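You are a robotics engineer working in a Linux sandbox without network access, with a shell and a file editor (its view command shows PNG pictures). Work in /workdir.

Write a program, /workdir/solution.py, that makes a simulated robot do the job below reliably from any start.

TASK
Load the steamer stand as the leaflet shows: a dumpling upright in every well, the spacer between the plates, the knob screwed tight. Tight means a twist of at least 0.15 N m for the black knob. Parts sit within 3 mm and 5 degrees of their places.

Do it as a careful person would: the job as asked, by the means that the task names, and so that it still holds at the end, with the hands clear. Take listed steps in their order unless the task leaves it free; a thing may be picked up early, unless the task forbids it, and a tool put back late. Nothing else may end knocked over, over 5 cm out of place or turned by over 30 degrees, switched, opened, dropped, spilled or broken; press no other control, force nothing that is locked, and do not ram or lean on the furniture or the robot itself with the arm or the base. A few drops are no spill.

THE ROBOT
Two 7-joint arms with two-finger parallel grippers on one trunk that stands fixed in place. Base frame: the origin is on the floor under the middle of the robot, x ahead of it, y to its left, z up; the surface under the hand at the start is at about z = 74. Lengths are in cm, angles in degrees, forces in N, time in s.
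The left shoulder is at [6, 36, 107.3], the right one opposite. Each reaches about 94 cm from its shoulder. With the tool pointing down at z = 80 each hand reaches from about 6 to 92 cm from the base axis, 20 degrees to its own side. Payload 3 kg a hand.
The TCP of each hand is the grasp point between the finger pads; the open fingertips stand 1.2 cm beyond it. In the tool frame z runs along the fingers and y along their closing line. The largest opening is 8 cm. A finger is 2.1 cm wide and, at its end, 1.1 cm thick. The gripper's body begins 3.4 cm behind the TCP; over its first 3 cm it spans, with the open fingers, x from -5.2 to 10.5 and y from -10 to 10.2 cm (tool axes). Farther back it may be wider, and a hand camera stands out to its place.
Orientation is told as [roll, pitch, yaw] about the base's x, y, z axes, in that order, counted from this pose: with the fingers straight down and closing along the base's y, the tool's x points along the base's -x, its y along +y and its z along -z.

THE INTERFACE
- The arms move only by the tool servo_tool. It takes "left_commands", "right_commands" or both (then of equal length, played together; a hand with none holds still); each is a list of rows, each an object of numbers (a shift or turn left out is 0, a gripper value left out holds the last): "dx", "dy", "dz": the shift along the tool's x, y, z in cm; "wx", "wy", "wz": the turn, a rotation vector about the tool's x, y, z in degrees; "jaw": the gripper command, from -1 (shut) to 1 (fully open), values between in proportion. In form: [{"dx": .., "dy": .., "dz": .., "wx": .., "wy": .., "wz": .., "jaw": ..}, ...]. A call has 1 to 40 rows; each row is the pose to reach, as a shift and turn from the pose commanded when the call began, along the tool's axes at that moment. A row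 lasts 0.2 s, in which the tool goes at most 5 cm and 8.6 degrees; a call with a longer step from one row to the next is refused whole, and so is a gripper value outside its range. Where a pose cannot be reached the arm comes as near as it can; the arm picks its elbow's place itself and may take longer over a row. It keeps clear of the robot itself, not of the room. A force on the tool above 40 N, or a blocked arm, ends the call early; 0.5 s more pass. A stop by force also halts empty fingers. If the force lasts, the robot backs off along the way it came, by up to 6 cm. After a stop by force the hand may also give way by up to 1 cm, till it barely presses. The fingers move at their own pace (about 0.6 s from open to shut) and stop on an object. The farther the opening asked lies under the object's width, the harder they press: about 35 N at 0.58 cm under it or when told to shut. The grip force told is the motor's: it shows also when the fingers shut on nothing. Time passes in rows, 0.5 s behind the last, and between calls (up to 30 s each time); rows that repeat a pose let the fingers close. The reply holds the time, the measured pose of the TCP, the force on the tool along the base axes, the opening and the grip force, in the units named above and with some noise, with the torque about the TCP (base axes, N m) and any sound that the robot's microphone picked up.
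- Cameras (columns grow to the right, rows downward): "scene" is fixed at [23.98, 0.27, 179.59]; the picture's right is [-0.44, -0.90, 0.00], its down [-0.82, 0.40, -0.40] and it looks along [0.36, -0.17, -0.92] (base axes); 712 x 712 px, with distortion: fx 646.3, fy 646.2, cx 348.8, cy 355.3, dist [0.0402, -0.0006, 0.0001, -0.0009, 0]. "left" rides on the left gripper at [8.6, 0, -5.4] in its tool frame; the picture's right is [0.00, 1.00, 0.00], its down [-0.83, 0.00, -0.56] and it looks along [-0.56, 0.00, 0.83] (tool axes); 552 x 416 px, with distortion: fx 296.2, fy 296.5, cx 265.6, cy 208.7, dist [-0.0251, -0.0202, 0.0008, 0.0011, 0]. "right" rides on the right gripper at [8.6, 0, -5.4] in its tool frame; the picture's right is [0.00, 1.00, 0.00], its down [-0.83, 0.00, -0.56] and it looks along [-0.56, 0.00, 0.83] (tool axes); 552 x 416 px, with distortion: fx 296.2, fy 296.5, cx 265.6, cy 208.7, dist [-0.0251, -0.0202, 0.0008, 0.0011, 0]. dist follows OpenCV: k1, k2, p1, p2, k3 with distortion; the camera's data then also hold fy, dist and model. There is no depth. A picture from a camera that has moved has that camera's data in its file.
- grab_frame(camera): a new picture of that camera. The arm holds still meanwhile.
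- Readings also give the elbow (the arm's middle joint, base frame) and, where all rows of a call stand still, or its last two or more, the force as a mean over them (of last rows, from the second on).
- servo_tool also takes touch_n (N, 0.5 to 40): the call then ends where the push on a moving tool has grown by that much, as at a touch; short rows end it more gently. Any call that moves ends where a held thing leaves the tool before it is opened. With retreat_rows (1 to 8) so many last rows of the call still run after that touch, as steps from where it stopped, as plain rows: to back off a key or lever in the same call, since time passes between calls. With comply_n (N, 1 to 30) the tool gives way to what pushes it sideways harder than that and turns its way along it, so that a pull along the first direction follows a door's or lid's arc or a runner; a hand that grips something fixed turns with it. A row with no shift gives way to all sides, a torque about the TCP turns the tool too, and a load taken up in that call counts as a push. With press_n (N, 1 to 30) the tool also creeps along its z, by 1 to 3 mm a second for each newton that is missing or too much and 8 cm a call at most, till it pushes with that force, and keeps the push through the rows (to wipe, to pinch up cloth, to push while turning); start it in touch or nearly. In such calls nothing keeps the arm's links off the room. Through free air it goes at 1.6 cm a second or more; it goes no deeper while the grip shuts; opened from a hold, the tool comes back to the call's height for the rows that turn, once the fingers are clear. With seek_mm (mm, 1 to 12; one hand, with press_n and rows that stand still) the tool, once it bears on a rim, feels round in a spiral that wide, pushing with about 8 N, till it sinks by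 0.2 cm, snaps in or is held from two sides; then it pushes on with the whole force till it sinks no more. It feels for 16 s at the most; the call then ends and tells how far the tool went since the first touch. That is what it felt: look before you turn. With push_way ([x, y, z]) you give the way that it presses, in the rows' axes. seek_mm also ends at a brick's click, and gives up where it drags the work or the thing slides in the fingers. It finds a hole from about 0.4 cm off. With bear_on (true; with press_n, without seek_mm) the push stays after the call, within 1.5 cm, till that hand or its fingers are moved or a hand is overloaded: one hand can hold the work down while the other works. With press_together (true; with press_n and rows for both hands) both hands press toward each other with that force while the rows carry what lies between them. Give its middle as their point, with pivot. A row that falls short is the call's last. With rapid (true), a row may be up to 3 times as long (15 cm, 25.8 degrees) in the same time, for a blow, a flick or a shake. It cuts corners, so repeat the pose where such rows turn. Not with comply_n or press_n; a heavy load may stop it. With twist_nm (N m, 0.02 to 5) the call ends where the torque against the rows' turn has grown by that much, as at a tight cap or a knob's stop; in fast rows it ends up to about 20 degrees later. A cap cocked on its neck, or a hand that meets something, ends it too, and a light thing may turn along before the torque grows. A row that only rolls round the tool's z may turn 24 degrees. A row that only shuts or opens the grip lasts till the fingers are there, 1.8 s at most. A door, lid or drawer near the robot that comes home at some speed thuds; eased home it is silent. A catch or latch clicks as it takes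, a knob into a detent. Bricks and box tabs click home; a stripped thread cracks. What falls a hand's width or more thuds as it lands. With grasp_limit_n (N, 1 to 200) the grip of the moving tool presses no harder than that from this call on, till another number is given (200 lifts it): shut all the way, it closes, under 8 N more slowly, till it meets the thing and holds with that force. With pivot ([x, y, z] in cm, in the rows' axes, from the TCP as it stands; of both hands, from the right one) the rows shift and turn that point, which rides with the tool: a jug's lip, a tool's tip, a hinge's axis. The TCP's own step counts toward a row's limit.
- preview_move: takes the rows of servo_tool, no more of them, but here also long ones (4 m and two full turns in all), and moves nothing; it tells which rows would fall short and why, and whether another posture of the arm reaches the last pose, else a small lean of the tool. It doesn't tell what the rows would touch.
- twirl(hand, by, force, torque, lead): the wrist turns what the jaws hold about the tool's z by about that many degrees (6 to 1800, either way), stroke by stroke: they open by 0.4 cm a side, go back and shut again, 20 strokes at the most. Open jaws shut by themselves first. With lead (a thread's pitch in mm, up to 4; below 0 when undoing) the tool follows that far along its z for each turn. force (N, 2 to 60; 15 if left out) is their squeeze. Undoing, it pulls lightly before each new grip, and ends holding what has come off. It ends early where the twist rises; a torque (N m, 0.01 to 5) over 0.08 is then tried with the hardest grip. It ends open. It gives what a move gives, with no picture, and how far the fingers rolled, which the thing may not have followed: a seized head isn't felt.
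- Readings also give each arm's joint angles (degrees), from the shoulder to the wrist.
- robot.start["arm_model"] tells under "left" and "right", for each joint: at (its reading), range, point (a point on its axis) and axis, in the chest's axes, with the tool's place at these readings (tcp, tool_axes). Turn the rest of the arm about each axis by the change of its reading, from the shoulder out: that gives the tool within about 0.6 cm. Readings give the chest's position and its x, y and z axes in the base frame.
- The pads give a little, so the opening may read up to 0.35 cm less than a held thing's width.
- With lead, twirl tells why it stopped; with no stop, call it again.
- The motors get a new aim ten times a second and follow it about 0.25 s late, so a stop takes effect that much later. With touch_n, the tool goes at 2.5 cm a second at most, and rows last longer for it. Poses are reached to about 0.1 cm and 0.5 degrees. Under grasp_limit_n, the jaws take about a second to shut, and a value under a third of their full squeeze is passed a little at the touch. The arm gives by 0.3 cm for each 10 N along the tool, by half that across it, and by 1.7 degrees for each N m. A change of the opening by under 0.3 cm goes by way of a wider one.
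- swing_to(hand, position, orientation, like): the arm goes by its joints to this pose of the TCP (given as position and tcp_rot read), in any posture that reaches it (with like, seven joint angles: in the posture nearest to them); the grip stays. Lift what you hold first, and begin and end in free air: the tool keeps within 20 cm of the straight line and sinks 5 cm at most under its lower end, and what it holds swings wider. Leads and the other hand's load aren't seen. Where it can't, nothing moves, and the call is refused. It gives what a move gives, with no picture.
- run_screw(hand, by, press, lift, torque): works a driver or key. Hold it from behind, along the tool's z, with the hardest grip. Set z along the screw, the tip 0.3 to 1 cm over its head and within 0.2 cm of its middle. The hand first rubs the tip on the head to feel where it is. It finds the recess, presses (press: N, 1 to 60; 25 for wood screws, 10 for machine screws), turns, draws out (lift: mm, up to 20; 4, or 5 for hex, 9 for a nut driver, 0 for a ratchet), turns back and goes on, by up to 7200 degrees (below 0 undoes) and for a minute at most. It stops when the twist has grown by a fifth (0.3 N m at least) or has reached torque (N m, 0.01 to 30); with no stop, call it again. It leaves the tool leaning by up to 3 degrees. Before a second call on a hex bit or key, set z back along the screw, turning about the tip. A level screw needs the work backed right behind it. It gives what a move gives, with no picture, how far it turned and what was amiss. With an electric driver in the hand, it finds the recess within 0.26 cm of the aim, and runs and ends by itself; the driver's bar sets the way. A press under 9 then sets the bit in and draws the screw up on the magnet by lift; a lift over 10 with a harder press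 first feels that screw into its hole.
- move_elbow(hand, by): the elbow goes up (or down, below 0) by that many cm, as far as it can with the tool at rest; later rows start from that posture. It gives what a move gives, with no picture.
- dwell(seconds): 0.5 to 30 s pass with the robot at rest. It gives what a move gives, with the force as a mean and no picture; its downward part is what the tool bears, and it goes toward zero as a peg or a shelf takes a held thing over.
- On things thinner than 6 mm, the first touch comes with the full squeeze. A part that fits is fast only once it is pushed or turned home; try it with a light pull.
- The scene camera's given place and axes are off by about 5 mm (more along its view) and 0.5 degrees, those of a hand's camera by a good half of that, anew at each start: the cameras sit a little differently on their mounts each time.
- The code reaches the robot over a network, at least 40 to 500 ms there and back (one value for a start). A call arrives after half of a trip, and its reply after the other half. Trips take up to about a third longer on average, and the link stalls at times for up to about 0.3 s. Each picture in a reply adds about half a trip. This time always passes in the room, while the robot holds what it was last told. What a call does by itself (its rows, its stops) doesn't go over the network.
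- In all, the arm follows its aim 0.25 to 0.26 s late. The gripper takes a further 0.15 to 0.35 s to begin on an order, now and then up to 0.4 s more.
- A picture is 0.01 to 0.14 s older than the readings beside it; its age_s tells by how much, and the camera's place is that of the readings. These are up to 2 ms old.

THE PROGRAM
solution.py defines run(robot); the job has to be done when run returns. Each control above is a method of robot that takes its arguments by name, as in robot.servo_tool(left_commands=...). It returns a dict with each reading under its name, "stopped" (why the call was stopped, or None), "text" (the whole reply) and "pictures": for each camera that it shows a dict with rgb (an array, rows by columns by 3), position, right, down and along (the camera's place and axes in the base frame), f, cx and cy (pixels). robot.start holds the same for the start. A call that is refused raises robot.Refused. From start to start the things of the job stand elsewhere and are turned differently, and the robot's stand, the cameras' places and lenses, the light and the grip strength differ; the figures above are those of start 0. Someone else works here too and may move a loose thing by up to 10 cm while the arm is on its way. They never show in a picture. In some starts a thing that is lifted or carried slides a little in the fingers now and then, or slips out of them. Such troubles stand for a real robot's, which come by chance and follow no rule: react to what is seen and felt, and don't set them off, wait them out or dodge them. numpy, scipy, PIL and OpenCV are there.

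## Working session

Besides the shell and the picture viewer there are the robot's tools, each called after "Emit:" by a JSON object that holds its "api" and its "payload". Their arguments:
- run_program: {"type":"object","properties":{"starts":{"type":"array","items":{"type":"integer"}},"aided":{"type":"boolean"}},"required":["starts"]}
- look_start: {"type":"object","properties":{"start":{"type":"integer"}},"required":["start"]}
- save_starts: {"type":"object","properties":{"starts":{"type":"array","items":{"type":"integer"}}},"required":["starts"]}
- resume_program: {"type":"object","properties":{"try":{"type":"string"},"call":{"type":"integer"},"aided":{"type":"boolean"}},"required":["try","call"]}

Start 0 reads:
t: 0.0
left_position: [61.65, 3.2, 108.67]
left_tcp_rot: [0.0, 0.0, 0.0]
left_contact_force: [-0.6, -0.2, -1.2]
left_torque: [0.03, -0.01, 0.02]
left_opening: 7.99
left_finger_force: 0.1
left_joint angles: [26.7, 16.7, 4.3, 94.0, -1.3, 69.3, 31.3]
left_elbow: [20.83, 27.66, 135.36]
right_position: [52.98, -40.57, 109.13]
right_tcp_rot: [0.0, 0.0, 0.0]
right_contact_force: [0.6, -0.5, 0.1]
right_torque: [0.01, -0.01, 0.01]
right_opening: 8.01
right_finger_force: 0.1
right_joint angles: [-4.9, -13.8, -0.6, 130.9, -0.2, 62.9, -5.4]
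right_elbow: [6.31, -36.11, 139.94]
chest position: [0.01, -0.03, 107.31]
chest axes: [[1.0, 0.0, 0.0], [0.0, 1.0, 0.0], [0.0, 0.0, 1.0]]
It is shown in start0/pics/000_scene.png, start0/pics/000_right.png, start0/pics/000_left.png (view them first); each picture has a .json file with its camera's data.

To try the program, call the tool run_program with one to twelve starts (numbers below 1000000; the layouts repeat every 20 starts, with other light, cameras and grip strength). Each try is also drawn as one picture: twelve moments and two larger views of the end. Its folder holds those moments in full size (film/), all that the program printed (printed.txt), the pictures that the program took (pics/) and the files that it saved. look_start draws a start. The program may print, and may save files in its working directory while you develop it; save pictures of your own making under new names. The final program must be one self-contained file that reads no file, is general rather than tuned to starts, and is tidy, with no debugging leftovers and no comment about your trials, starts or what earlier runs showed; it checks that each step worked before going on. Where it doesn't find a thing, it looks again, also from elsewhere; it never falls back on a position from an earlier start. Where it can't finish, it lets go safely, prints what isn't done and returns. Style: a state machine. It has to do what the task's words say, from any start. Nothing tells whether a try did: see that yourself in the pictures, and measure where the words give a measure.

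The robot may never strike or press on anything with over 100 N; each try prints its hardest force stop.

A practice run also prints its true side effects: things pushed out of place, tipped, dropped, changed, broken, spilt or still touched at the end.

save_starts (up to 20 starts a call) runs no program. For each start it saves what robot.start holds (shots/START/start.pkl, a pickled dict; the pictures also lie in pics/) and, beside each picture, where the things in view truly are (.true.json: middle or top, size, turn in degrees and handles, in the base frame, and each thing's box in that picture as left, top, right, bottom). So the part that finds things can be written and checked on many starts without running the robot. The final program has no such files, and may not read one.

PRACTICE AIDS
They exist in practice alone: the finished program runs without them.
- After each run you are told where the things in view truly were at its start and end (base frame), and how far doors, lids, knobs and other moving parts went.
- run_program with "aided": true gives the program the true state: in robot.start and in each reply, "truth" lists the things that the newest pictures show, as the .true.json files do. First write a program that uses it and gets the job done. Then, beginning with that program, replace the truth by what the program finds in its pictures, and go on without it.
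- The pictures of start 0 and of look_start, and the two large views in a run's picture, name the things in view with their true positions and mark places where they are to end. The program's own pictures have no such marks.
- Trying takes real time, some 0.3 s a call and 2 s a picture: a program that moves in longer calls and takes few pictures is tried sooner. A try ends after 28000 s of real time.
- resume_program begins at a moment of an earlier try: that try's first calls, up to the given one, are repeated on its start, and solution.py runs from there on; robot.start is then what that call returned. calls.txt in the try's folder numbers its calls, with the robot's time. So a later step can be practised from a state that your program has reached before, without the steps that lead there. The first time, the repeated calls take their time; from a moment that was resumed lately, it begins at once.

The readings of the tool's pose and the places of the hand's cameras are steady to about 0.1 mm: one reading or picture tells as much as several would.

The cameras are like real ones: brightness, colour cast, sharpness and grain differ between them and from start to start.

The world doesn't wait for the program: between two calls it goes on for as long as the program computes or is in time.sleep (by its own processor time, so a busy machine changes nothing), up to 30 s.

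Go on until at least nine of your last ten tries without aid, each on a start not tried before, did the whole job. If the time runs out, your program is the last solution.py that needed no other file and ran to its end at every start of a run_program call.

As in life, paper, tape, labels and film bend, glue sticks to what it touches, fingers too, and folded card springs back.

```bash
cd /workdir; ls -laR . | head -50; cat start0/pics/*.json; nproc; free -g; python3 -c "import cv2, scipy, numpy; print(cv2.__version__, scipy.__version__, numpy.__version__)"; pip list 2>/dev/null
```

```text
.:
total 16
drwxr-xr-x  4 agent agent 4096 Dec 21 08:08 .
drwxr-xr-x 22 root  root  4096 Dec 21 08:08 ..
drwxr-xr-x  2 agent agent 4096 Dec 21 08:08 pics
drwxr-xr-x  3 agent agent 4096 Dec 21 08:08 start0

./pics:
total 8
drwxr-xr-x 2 agent agent 4096 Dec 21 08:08 .
drwxr-xr-x 4 agent agent 4096 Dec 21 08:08 ..

./start0:
total 12
drwxr-xr-x 3 agent agent 4096 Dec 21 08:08 .
drwxr-xr-x 4 agent agent 4096 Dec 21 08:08 ..
drwxr-xr-x 2 agent agent 4096 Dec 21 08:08 pics

./start0/pics:
total 1176
drwxr-xr-x 2 agent agent   4096 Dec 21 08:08 .
drwxr-xr-x 3 agent agent   4096 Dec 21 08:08 ..
-rw-r--r-- 1 agent agent    270 Jan  1  1970 000_left.json
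-rw-r--r-- 1 agent agent 272945 Jan  1  1970 000_left.png
-rw-r--r-- 1 agent agent    271 Jan  1  1970 000_right.json
-rw-r--r-- 1 agent agent 287133 Jan  1  1970 000_right.png
-rw-r--r-- 1 agent agent    274 Jan  1  1970 000_scene.json
-rw-r--r-- 1 agent agent 615313 Jan  1  1970 000_scene.png
{"position": [53.06, 3.2, 114.11], "right": [0.0004, 1.0, 0.0008], "down": [0.8259, -0.0007, 0.5638], "along": [0.5638, 0.0005, -0.8259], "f": 296.2, "cx": 265.6, "cy": 208.7, "fy": 296.5, "dist": [-0.0251, -0.0202, 0.0008, 0.0011, 0], "model": "radial", "age_s": 0.031}{"position": [44.39, -40.59, 114.51], "right": [0.0003, 1.0, 0.0006], "down": [0.826, -0.0005, 0.5636], "along": [0.5636, 0.0004, -0.826], "f": 296.2, "cx": 265.6, "cy": 208.7, "fy": 296.5, "dist": [-0.0251, -0.0202, 0.0008, 0.0011, 0], "model": "radial", "age_s": 0.027}{"position": [23.98, 0.27, 179.59], "right": [-0.4351, -0.9004, 0.0], "down": [-0.8247, 0.3985, -0.4013], "along": [0.3613, -0.1746, -0.916], "f": 646.3, "cx": 348.8, "cy": 355.3, "fy": 646.2, "dist": [0.0402, -0.0006, 0.0001, -0.0009, 0], "model": "radial", "age_s": 0.031}2
               total        used        free      shared  buff/cache   available
Mem:               3           0           3           0           0           3
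Swap:              0           0           0
4.12.0 1.16.1 2.3.5
```

View /workdir/start0/pics/000_scene.png

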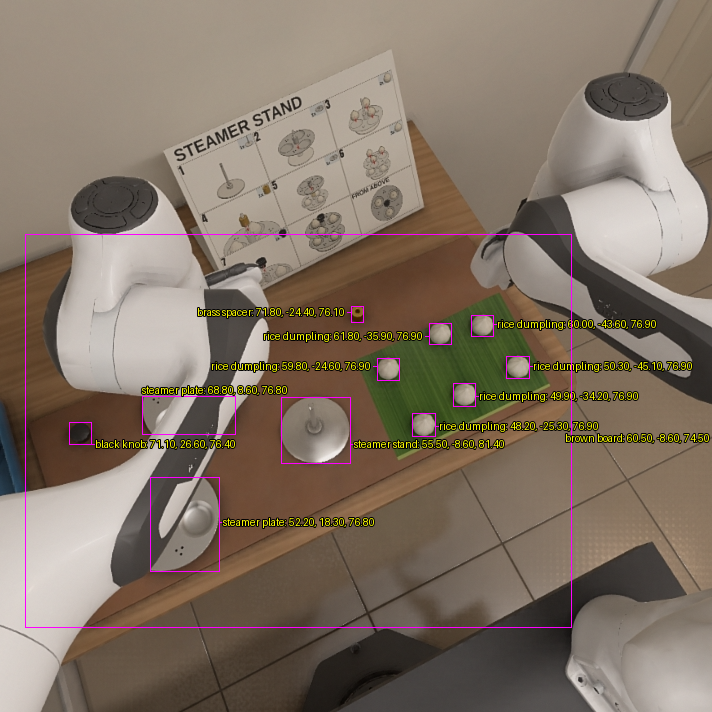

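View /workdir/start0/pics/000_right.png

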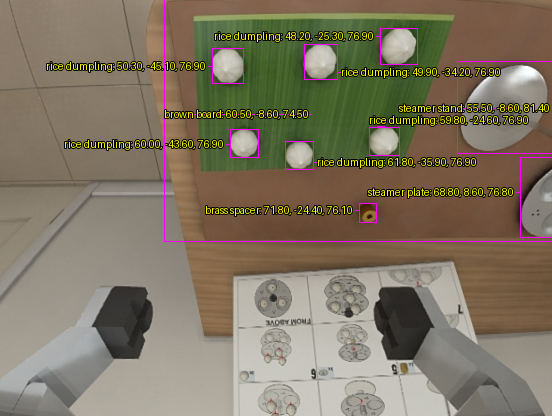

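View /workdir/start0/pics/000_left.png

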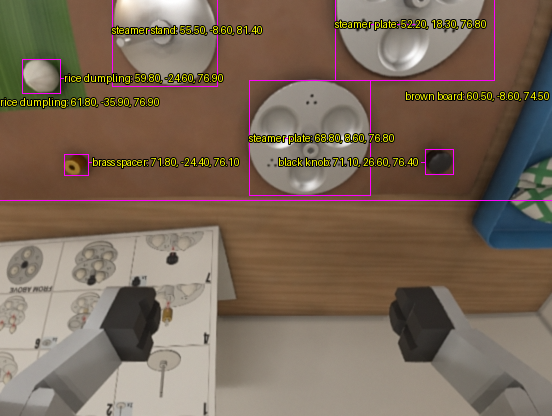

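Emit:
{"api": "save_starts", "payload": {"starts": [0,1,2,3,4,5,6,7,8,9,10,11,12,13,14,15,16,17,18,19]}}

```text
shots/0: start.pkl, pics/000_scene.true.json, pics/000_right.true.json, pics/000_left.true.json
shots/1: start.pkl, pics/000_scene.true.json, pics/000_right.true.json, pics/000_left.true.json
shots/2: start.pkl, pics/000_scene.true.json, pics/000_right.true.json, pics/000_left.true.json
shots/3: start.pkl, pics/000_scene.true.json, pics/000_right.true.json, pics/000_left.true.json
shots/4: start.pkl, pics/000_scene.true.json, pics/000_right.true.json, pics/000_left.true.json
shots/5: start.pkl, pics/000_scene.true.json, pics/000_right.true.json, pics/000_left.true.json
shots/6: start.pkl, pics/000_scene.true.json, pics/000_right.true.json, pics/000_left.true.json
shots/7: start.pkl, pics/000_scene.true.json, pics/000_right.true.json, pics/000_left.true.json
shots/8: start.pkl, pics/000_scene.true.json, pics/000_right.true.json, pics/000_left.true.json
shots/9: start.pkl, pics/000_scene.true.json, pics/000_right.true.json, pics/000_left.true.json
shots/10: start.pkl, pics/000_scene.true.json, pics/000_right.true.json, pics/000_left.true.json
shots/11: start.pkl, pics/000_scene.true.json, pics/000_right.true.json, pics/000_left.true.json
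shots/12: start.pkl, pics/000_scene.true.json, pics/000_right.true.json, pics/000_left.true.json
shots/13: start.pkl, pics/000_scene.true.json, pics/000_right.true.json, pics/000_left.true.json
shots/14: start.pkl, pics/000_scene.true.json, pics/000_right.true.json, pics/000_left.true.json
shots/15: start.pkl, pics/000_scene.true.json, pics/000_right.true.json, pics/000_left.true.json
shots/16: start.pkl, pics/000_scene.true.json, pics/000_right.true.json, pics/000_left.true.json
shots/17: start.pkl, pics/000_scene.true.json, pics/000_right.true.json, pics/000_left.true.json
shots/18: start.pkl, pics/000_scene.true.json, pics/000_right.true.json, pics/000_left.true.json
shots/19: start.pkl, pics/000_scene.true.json, pics/000_right.true.json, pics/000_left.true.json
```

```bash
cd /workdir; ls -la shots/0 shots/0/pics; cat shots/0/pics/000_scene.true.json; echo; python3 -c "
import pickle
s=pickle.load(open('shots/0/start.pkl','rb'))
for k,v in s.items():
    if k!='pictures': print(k,':',v)
for k,v in s['pictures'].items():
    print(k,{a:(b if a!='rgb' else b.shape) for a,b in v.items()})
"
```

```text
shots/0:
total 2848
drwxr-xr-x  3 agent agent    4096 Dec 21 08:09 .
drwxr-xr-x 22 agent agent    4096 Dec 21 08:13 ..
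drwxr-xr-x  2 agent agent    4096 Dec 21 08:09 pics
-rw-r--r--  1 agent agent 2903562 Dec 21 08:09 start.pkl

shots/0/pics:
total 1176
drwxr-xr-x 2 agent agent   4096 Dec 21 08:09 .
drwxr-xr-x 3 agent agent   4096 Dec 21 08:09 ..
-rw-r--r-- 1 agent agent    270 Jan  1  1970 000_left.json
-rw-r--r-- 1 agent agent 269976 Jan  1  1970 000_left.png
-rw-r--r-- 1 agent agent   1878 Jan  1  1970 000_left.true.json
-rw-r--r-- 1 agent agent    271 Jan  1  1970 000_right.json
-rw-r--r-- 1 agent agent 277940 Jan  1  1970 000_right.png
-rw-r--r-- 1 agent agent   1938 Jan  1  1970 000_right.true.json
-rw-r--r-- 1 agent agent    274 Jan  1  1970 000_scene.json
-rw-r--r-- 1 agent agent 620637 Jan  1  1970 000_scene.png
-rw-r--r-- 1 agent agent   2001 Jan  1  1970 000_scene.true.json
{"time_s": 0.0, "things": [{"name": "steamer stand", "centre": [55.5, -8.6, 81.4], "size": [11.6, 11.6, 12.8], "yaw": -89.0, "tilt": 0, "foot_top_z": [75.0, 87.8], "box": [281, 397, 350, 463]}, {"name": "steamer plate", "centre": [68.8, 8.6, 76.8], "size": [16.0, 16.0, 3.6], "yaw": -89.0, "tilt": 0, "foot_top_z": [75.0, 78.6], "box": [142, 396, 235, 434]}, {"name": "rice dumpling", "centre": [48.2, -25.3, 76.9], "size": [3.8, 3.6, 3.9], "yaw": -134.0, "tilt": 0, "foot_top_z": [75.0, 78.9], "box": [412, 413, 435, 436]}, {"name": "rice dumpling", "centre": [49.9, -34.2, 76.9], "size": [3.8, 3.6, 3.9], "yaw": -52.0, "tilt": 0, "foot_top_z": [75.0, 78.9], "box": [453, 383, 475, 406]}, {"name": "rice dumpling", "centre": [50.3, -45.1, 76.9], "size": [3.8, 3.6, 3.9], "yaw": 175.0, "tilt": 0, "foot_top_z": [75.0, 78.9], "box": [506, 356, 529, 378]}, {"name": "steamer plate", "centre": [52.2, 18.3, 76.8], "size": [16.0, 16.0, 3.6], "yaw": -89.0, "tilt": 0, "foot_top_z": [75.0, 78.6], "box": [150, 477, 219, 571]}, {"name":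 "rice dumpling", "centre": [59.8, -24.6, 76.9], "size": [3.8, 3.6, 3.9], "yaw": -89.0, "tilt": 0, "foot_top_z": [75.0, 78.9], "box": [377, 358, 399, 380]}, {"name": "rice dumpling", "centre": [61.8, -35.9, 76.9], "size": [3.8, 3.6, 3.9], "yaw": -5.0, "tilt": 0, "foot_top_z": [75.0, 78.9], "box": [429, 323, 451, 344]}, {"name": "rice dumpling", "centre": [60.0, -43.6, 76.9], "size": [3.8, 3.6, 3.9], "yaw": -15.0, "tilt": 0, "foot_top_z": [75.0, 78.9], "box": [471, 315, 493, 336]}, {"name": "brass spacer", "centre": [71.8, -24.4, 76.1], "size": [2.2, 2.1, 2.2], "yaw": -89.0, "tilt": 0, "foot_top_z": [75.0, 77.2], "box": [351, 306, 363, 322]}, {"name": "black knob", "centre": [71.1, 26.6, 76.4], "size": [3.2, 3.2, 2.9], "yaw": -89.0, "tilt": 0, "foot_top_z": [75.0, 77.9], "box": [69, 422, 91, 444]}, {"name": "brown board", "centre": [60.5, -8.6, 74.5], "size": [86.0, 35.0, 1.0], "yaw": -89.0, "tilt": 0, "foot_top_z": [74.0, 75.0], "box": [25, 234, 571, 627]}]}
stopped : None
text : t: 0.0
left_position: [61.65, 3.2, 108.67]
left_tcp_rot: [0.0, 0.0, 0.0]
left_contact_force: [-0.6, -0.2, -1.2]
left_torque: [0.03, -0.01, 0.02]
left_opening: 7.99
left_finger_force: 0.1
left_joint angles: [26.7, 16.7, 4.3, 94.0, -1.3, 69.3, 31.3]
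left_elbow: [20.83, 27.66, 135.36]
right_position: [52.98, -40.57, 109.13]
right_tcp_rot: [0.0, 0.0, 0.0]
right_contact_force: [0.6, -0.5, 0.1]
right_torque: [0.01, -0.01, 0.01]
right_opening: 8.01
right_finger_force: 0.1
right_joint angles: [-4.9, -13.8, -0.6, 130.9, -0.2, 62.9, -5.4]
right_elbow: [6.31, -36.11, 139.94]
chest position: [0.01, -0.03, 107.31]
chest axes: [[1.0, 0.0, 0.0], [0.0, 1.0, 0.0], [0.0, 0.0, 1.0]]
t : 0.0
left_position : [61.65, 3.2, 108.67]
left_tcp_rot : [0.0, 0.0, 0.0]
left_contact_force : [-0.6, -0.2, -1.2]
left_torque : [0.03, -0.01, 0.02]
left_opening : 7.99
left_finger_force : 0.1
left_joint angles : [26.7, 16.7, 4.3, 94.0, -1.3, 69.3, 31.3]
left_elbow : [20.83, 27.66, 135.36]
right_position : [52.98, -40.57, 109.13]
right_tcp_rot : [0.0, 0.0, 0.0]
right_contact_force : [0.6, -0.5, 0.1]
right_torque : [0.01, -0.01, 0.01]
right_opening : 8.01
right_finger_force : 0.1
right_joint angles : [-4.9, -13.8, -0.6, 130.9, -0.2, 62.9, -5.4]
right_elbow : [6.31, -36.11, 139.94]
chest position : [0.01, -0.03, 107.31]
chest axes : [[1.0, 0.0, 0.0], [0.0, 1.0, 0.0], [0.0, 0.0, 1.0]]
arm_model : {'left': {'at': [26.74, 16.71, 4.29, 93.99, -1.32, 69.35, 31.32], 'range': [[-164.0, 164.0], [-99.0, 99.0], [-164.0, 164.0], [6.0, 174.0], [-164.0, 164.0], [-33.0, 179.0], [-209.0, 119.0]], 'point': [[6.0, 36.0, 0.0], [6.0, 36.0, 0.0], [14.12, 31.91, 30.27], [20.87, 27.81, 27.9], [54.15, 7.79, 22.07], [54.15, 7.79, 22.07], [61.67, 3.21, 11.37]], 'axis': [[0.0, 0.0, -1.0], [0.4499, 0.8931, 0.0], [-0.2568, 0.1294, -0.9578], [0.5127, 0.8583, -0.0215], [-0.7994, 0.4864, 0.3527], [0.5198, 0.8543, 0.0], [0.0, 0.0, 1.0]], 'slides': [False, False, False, False, False, False, False], 'tcp': [61.67, 3.21, 1.37], 'tool_axes': [[-1.0, 0.0, 0.0], [0.0, 1.0, 0.0], [0.0, 0.0, -1.0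]]}, 'right': {'at': [-4.95, -13.83, -0.56, 130.91, -0.15, 62.92, -5.43], 'range': [[-164.0, 164.0], [-99.0, 99.0], [-164.0, 164.0], [6.0, 174.0], [-164.0, 164.0], [-33.0, 179.0], [-209.0, 119.0]], 'point': [[6.0, -36.0, 0.0], [6.0, -36.0, 0.0], [-1.52, -35.35, 30.68], [6.45, -36.12, 32.66], [44.22, -39.73, 22.52], [44.22, -39.73, 22.52], [52.98, -40.56, 11.82]], 'axis': [[0.0, 0.0, 1.0], [0.0862, 0.9963, 0.0], [-0.2381, 0.0206, 0.971], [0.0957, 0.9954, 0.0023], [0.8864, -0.0842, -0.4553], [0.0945, 0.9955, 0.0], [0.0, 0.0, -1.0]], 'slides': [False, False, False, False, False, False, False], 'tcp': [52.98, -40.56, 1.82], 'tool_axes': [[-1.0, 0.0, 0.0], [0.0, 1.0, 0.0], [0.0, 0.0, -1.0]]}}
scene {'position': array([ 23.98,   0.27, 179.59]), 'right': array([-0.4351, -0.9004,  0.    ]), 'down': array([-0.8247,  0.3985, -0.4013]), 'along': array([ 0.3613, -0.1746, -0.916 ]), 'f': 646.3, 'cx': 348.8, 'cy': 355.3, 'fy': 646.2, 'dist': array([ 0.0402, -0.0006,  0.0001, -0.0009,  0.    ]), 'model': 'radial', 'age_s': 0.031, 'rgb': (712, 712, 3)}
right {'position': array([ 44.39, -40.59, 114.51]), 'right': array([3.e-04, 1.e+00, 6.e-04]), 'down': array([ 8.260e-01, -5.000e-04,  5.636e-01]), 'along': array([ 5.636e-01,  4.000e-04, -8.260e-01]), 'f': 296.2, 'cx': 265.6, 'cy': 208.7, 'fy': 296.5, 'dist': array([-0.0251, -0.0202,  0.0008,  0.0011,  0.    ]), 'model': 'radial', 'age_s': 0.027, 'rgb': (416, 552, 3)}
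left {'position': array([ 53.06,   3.2 , 114.11]), 'right': array([4.e-04, 1.e+00, 8.e-04]), 'down': array([ 8.259e-01, -7.000e-04,  5.638e-01]), 'along': array([ 5.638e-01,  5.000e-04, -8.259e-01]), 'f': 296.2, 'cx': 265.6, 'cy': 208.7, 'fy': 296.5, 'dist': array([-0.0251, -0.0202,  0.0008,  0.0011,  0.    ]), 'model': 'radial', 'age_s': 0.031, 'rgb': (416, 552, 3)}
```

```bash
cd /workdir; mkdir -p dev; cat > dev/mont.py <<'E'
import sys, cv2, numpy as np
def mont(files, cols, out, scale=1.0, crop=None, labels=None):
    ims=[]
    for i,f in enumerate(files):
        im=cv2.imread(f) if isinstance(f,str) else f
        if crop: im=im[crop[1]:crop[3],crop[0]:crop[2]]
        if scale!=1: im=cv2.resize(im,None,fx=scale,fy=scale,interpolation=cv2.INTER_AREA if scale<1 else cv2.INTER_CUBIC)
        im=im.copy()
        if labels: cv2.putText(im,str(labels[i]),(4,16),0,0.5,(0,255,255),1)
        ims.append(im)
    h=max(i.shape[0] for i in ims); w=max(i.shape[1] for i in ims)
    rows=(len(ims)+cols-1)//cols
    M=np.zeros((rows*h,cols*w,3),np.uint8)
    for k,im in enumerate(ims):
        M[k//cols*h:k//cols*h+im.shape[0],k%cols*w:k%cols*w+im.shape[1]]=im
    cv2.imwrite(out,M)
E
cd dev; python3 -c "
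from mont import *
mont(['../shots/%d/pics/000_scene.png'%i for i in range(0,9)],3,'a.png',0.75,labels=range(9))
mont(['../shots/%d/pics/000_scene.png'%i for i in range(9,20)],4,'b.png',0.65,labels=range(9,20))
mont(['../shots/0/pics/000_scene.png'],1,'c.png',4,crop=(150,40,440,300))
"
python3 - <<'E'
import json,pickle
for i in range(20):
    s=pickle.load(open(f'../shots/{i}/start.pkl','rb'))
    th={}
    for c in ['scene','left','right']:
        for t in json.load(open(f'../shots/{i}/pics/000_{c}.true.json'))['things']:
            th[(t['name'],tuple(t['centre']))]=t
    print('==',i,s['left_position'],s['right_position'],s['left_tcp_rot'],s['chest position'],s['pictures']['scene']['position'])
    for k in sorted(th):
        t=th[k]
        if 'dumpling' in t['name']: continue
        print('  ',t['name'],t['centre'],t['size'],t['yaw'],t['foot_top_z'])
    print('   dump',[(t['centre'][:2]) for t in th.values() if 'dump' in t['name']], {tuple(t['size']) for t in th.values() if 'dump' in t['name']})
E
```

```text
== 0 [61.65, 3.2, 108.67] [52.98, -40.57, 109.13] [0.0, 0.0, 0.0] [0.01, -0.03, 107.31] [ 23.98   0.27 179.59]
   black knob [71.1, 26.6, 76.4] [3.2, 3.2, 2.9] -89.0 [75.0, 77.9]
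   brass spacer [71.8, -24.4, 76.1] [2.2, 2.1, 2.2] -89.0 [75.0, 77.2]
   brown board [60.5, -8.6, 74.5] [86.0, 35.0, 1.0] -89.0 [74.0, 75.0]
   steamer plate [52.2, 18.3, 76.8] [16.0, 16.0, 3.6] -89.0 [75.0, 78.6]
   steamer plate [68.8, 8.6, 76.8] [16.0, 16.0, 3.6] -89.0 [75.0, 78.6]
   steamer stand [55.5, -8.6, 81.4] [11.6, 11.6, 12.8] -89.0 [75.0, 87.8]
   dump [[48.2, -25.3], [49.9, -34.2], [50.3, -45.1], [59.8, -24.6], [61.8, -35.9], [60.0, -43.6]] {(3.8, 3.6, 3.9)}
== 1 [53.39, 14.87, 99.49] [57.86, -36.99, 106.7] [0.0, 0.0, 0.0] [-0.01, -0.02, 107.3] [  3.92 -60.11 137.99]
   black knob [77.0, 37.0, 76.4] [3.2, 3.2, 2.9] -90.0 [75.0, 77.9]
   brass spacer [77.0, -14.0, 76.1] [2.2, 2.1, 2.2] -90.0 [75.0, 77.2]
   brown board [66.0, 2.0, 74.5] [86.0, 35.0, 1.0] -90.0 [74.0, 75.0]
   steamer plate [58.0, 29.0, 76.8] [16.0, 16.0, 3.6] -90.0 [75.0, 78.6]
   steamer plate [74.5, 19.0, 76.8] [16.0, 16.0, 3.6] -90.0 [75.0, 78.6]
   steamer stand [61.0, 2.0, 81.4] [11.6, 11.6, 12.8] -90.0 [75.0, 87.8]
   dump [[53.1, -12.2], [53.8, -21.8], [53.1, -30.9], [65.0, -14.0], [64.7, -21.8], [65.0, -33.0]] {(3.8, 3.6, 3.9)}
== 2 [52.69, 20.88, 102.72] [50.82, -28.21, 105.64] [0.0, 0.0, 0.0] [0.02, -0.0, 107.28] [ 51.9    1.71 181.44]
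   black knob [80.8, 37.5, 76.4] [3.2, 3.2, 2.9] 52.0 [75.0, 77.9]
   brass spacer [80.0, -7.1, 76.1] [2.2, 2.1, 2.2] -8.0 [75.0, 77.2]
   brown board [71.2, 7.3, 74.5] [86.0, 35.0, 1.0] -90.0 [74.0, 75.0]
   steamer plate [63.1, 34.3, 76.8] [16.0, 16.0, 3.6] -90.0 [75.0, 78.6]
   steamer plate [79.6, 24.4, 76.8] [16.0, 16.0, 3.6] -90.0 [75.0, 78.6]
   steamer stand [66.2, 7.3, 81.4] [11.6, 11.6, 12.8] -90.0 [75.0, 87.8]
   dump [[60.3, -8.7], [60.3, -18.2], [60.4, -27.7], [68.9, -7.3], [70.3, -18.2], [70.4, -27.7]] {(3.8, 3.6, 3.9)}
== 3 [40.84, 4.37, 106.39] [51.2, -35.7, 106.89] [0.0, 0.0, 0.0] [0.01, -0.0, 107.31] [ 16.9   61.76 142.31]
   black knob [72.0, 32.0, 76.4] [3.2, 3.2, 2.9] -90.0 [75.0, 77.9]
   brass spacer [72.0, -19.0, 76.1] [2.2, 2.1, 2.2] -90.0 [75.0, 77.2]
   brown board [61.0, -3.0, 74.5] [86.0, 35.0, 1.0] -90.0 [74.0, 75.0]
   steamer plate [53.0, 24.0, 76.8] [16.0, 16.0, 3.6] -90.0 [75.0, 78.6]
   steamer plate [69.5, 14.0, 76.8] [16.0, 16.0, 3.6] -90.0 [75.0, 78.6]
   steamer stand [56.0, -3.0, 81.4] [11.6, 11.6, 12.8] -90.0 [75.0, 87.8]
   dump [[50.0, -19.0], [50.0, -28.5], [50.0, -38.0], [60.0, -19.0], [60.0, -28.5], [60.0, -38.0]] {(3.8, 3.6, 3.9)}
== 4 [61.2, 22.69, 100.27] [55.96, -25.22, 105.78] [0.0, 0.0, 0.0] [-0.02, 0.01, 107.3] [ 34.76 -99.15 168.7 ]
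   black knob [86.3, 34.1, 76.4] [3.2, 3.2, 2.9] -111.0 [75.0, 77.9]
   brass spacer [87.7, -14.1, 76.1] [2.2, 2.1, 2.2] -90.0 [75.0, 77.2]
   brown board [76.7, 1.9, 74.5] [86.0, 35.0, 1.0] -90.0 [74.0, 75.0]
   steamer plate [68.6, 28.9, 76.8] [16.0, 16.0, 3.6] -90.0 [75.0, 78.6]
   steamer plate [85.1, 18.9, 76.8] [16.0, 16.0, 3.6] -90.0 [75.0, 78.6]
   steamer stand [71.7, 1.9, 81.4] [11.6, 11.6, 12.8] -90.0 [75.0, 87.8]
   dump [[65.7, -14.1], [65.4, -25.5], [65.8, -33.1], [75.7, -14.1], [75.8, -23.6], [75.8, -33.1]] {(3.8, 3.6, 3.9)}
== 5 [59.05, 25.93, 100.14] [59.12, -26.78, 101.61] [0.0, 0.0, 0.0] [-0.0, -0.0, 107.29] [ 46.16  21.76 181.03]
   black knob [80.9, 41.8, 76.4] [3.2, 3.2, 2.9] -15.0 [75.0, 77.9]
   brass spacer [81.0, -7.1, 76.1] [2.2, 2.1, 2.2] 76.0 [75.0, 77.2]
   brown board [71.0, 7.0, 74.5] [86.0, 35.0, 1.0] -90.0 [74.0, 75.0]
   steamer plate [63.0, 34.0, 76.8] [16.0, 16.0, 3.6] -90.0 [75.0, 78.6]
   steamer plate [81.4, 23.7, 76.8] [16.0, 16.0, 3.6] 4.0 [75.0, 78.6]
   steamer stand [66.6, 5.8, 81.4] [11.6, 11.6, 12.8] -137.0 [75.0, 87.8]
   dump [[60.0, -9.0], [60.0, -18.5], [60.0, -28.0], [70.0, -9.0], [70.0, -16.9], [70.0, -28.0]] {(3.8, 3.6, 3.9)}
== 6 [53.17, 14.41, 104.49] [50.17, -20.92, 99.59] [0.0, 0.0, 0.0] [-0.0, -0.0, 107.31] [ 31.02 -97.56 164.05]
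   black knob [77.9, 37.6, 76.4] [3.2, 3.2, 2.9] 104.0 [75.0, 77.9]
   brass spacer [78.8, -7.1, 76.1] [2.2, 2.1, 2.2] -120.0 [75.0, 77.2]
   brown board [66.2, 7.7, 74.5] [86.0, 35.0, 1.0] -90.0 [74.0, 75.0]
   steamer plate [58.2, 34.7, 76.8] [16.0, 16.0, 3.6] -90.0 [75.0, 78.6]
   steamer plate [74.7, 24.7, 76.8] [16.0, 16.0, 3.6] -90.0 [75.0, 78.6]
   steamer stand [61.2, 7.7, 81.4] [11.6, 11.6, 12.8] -90.0 [75.0, 87.8]
   dump [[55.2, -8.3], [56.3, -17.4], [55.2, -27.3], [65.2, -8.3], [65.2, -17.8], [66.3, -26.2]] {(3.8, 3.6, 3.9)}
== 7 [51.36, 20.09, 108.14] [59.9, -22.45, 104.26] [0.0, 0.0, 0.1] [-0.0, -0.01, 107.29] [ 13.22 -85.95 166.67]
   black knob [77.0, 42.0, 76.4] [3.2, 3.2, 2.9] -90.0 [75.0, 77.9]
   brass spacer [77.0, -9.0, 76.1] [2.2, 2.1, 2.2] -90.0 [75.0, 77.2]
   brown board [66.0, 7.0, 74.5] [86.0, 35.0, 1.0] -90.0 [74.0, 75.0]
   steamer plate [58.0, 34.0, 76.8] [16.0, 16.0, 3.6] -90.0 [75.0, 78.6]
   steamer plate [74.5, 24.0, 76.8] [16.0, 16.0, 3.6] -90.0 [75.0, 78.6]
   steamer stand [62.9, 5.0, 81.4] [11.6, 11.6, 12.8] -118.0 [75.0, 87.8]
   dump [[55.0, -9.0], [55.0, -18.5], [55.3, -26.5], [65.0, -9.0], [65.0, -18.5], [66.1, -27.1]] {(3.8, 3.6, 3.9)}
== 8 [41.7, 58.08, 115.1] [49.86, -38.39, 102.97] [0.0, 0.0, 0.0] [-0.0, 0.01, 107.29] [ 48.72 -50.96 176.99]
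   black knob [80.4, 29.3, 76.4] [3.2, 3.2, 2.9] 171.0 [75.0, 77.9]
   brass spacer [79.4, -19.9, 76.1] [2.2, 2.1, 2.2] -31.0 [75.0, 77.2]Traceback (most recent call last):
  File "<stdin>", line 12, in <module>
KeyError: 'size'
```

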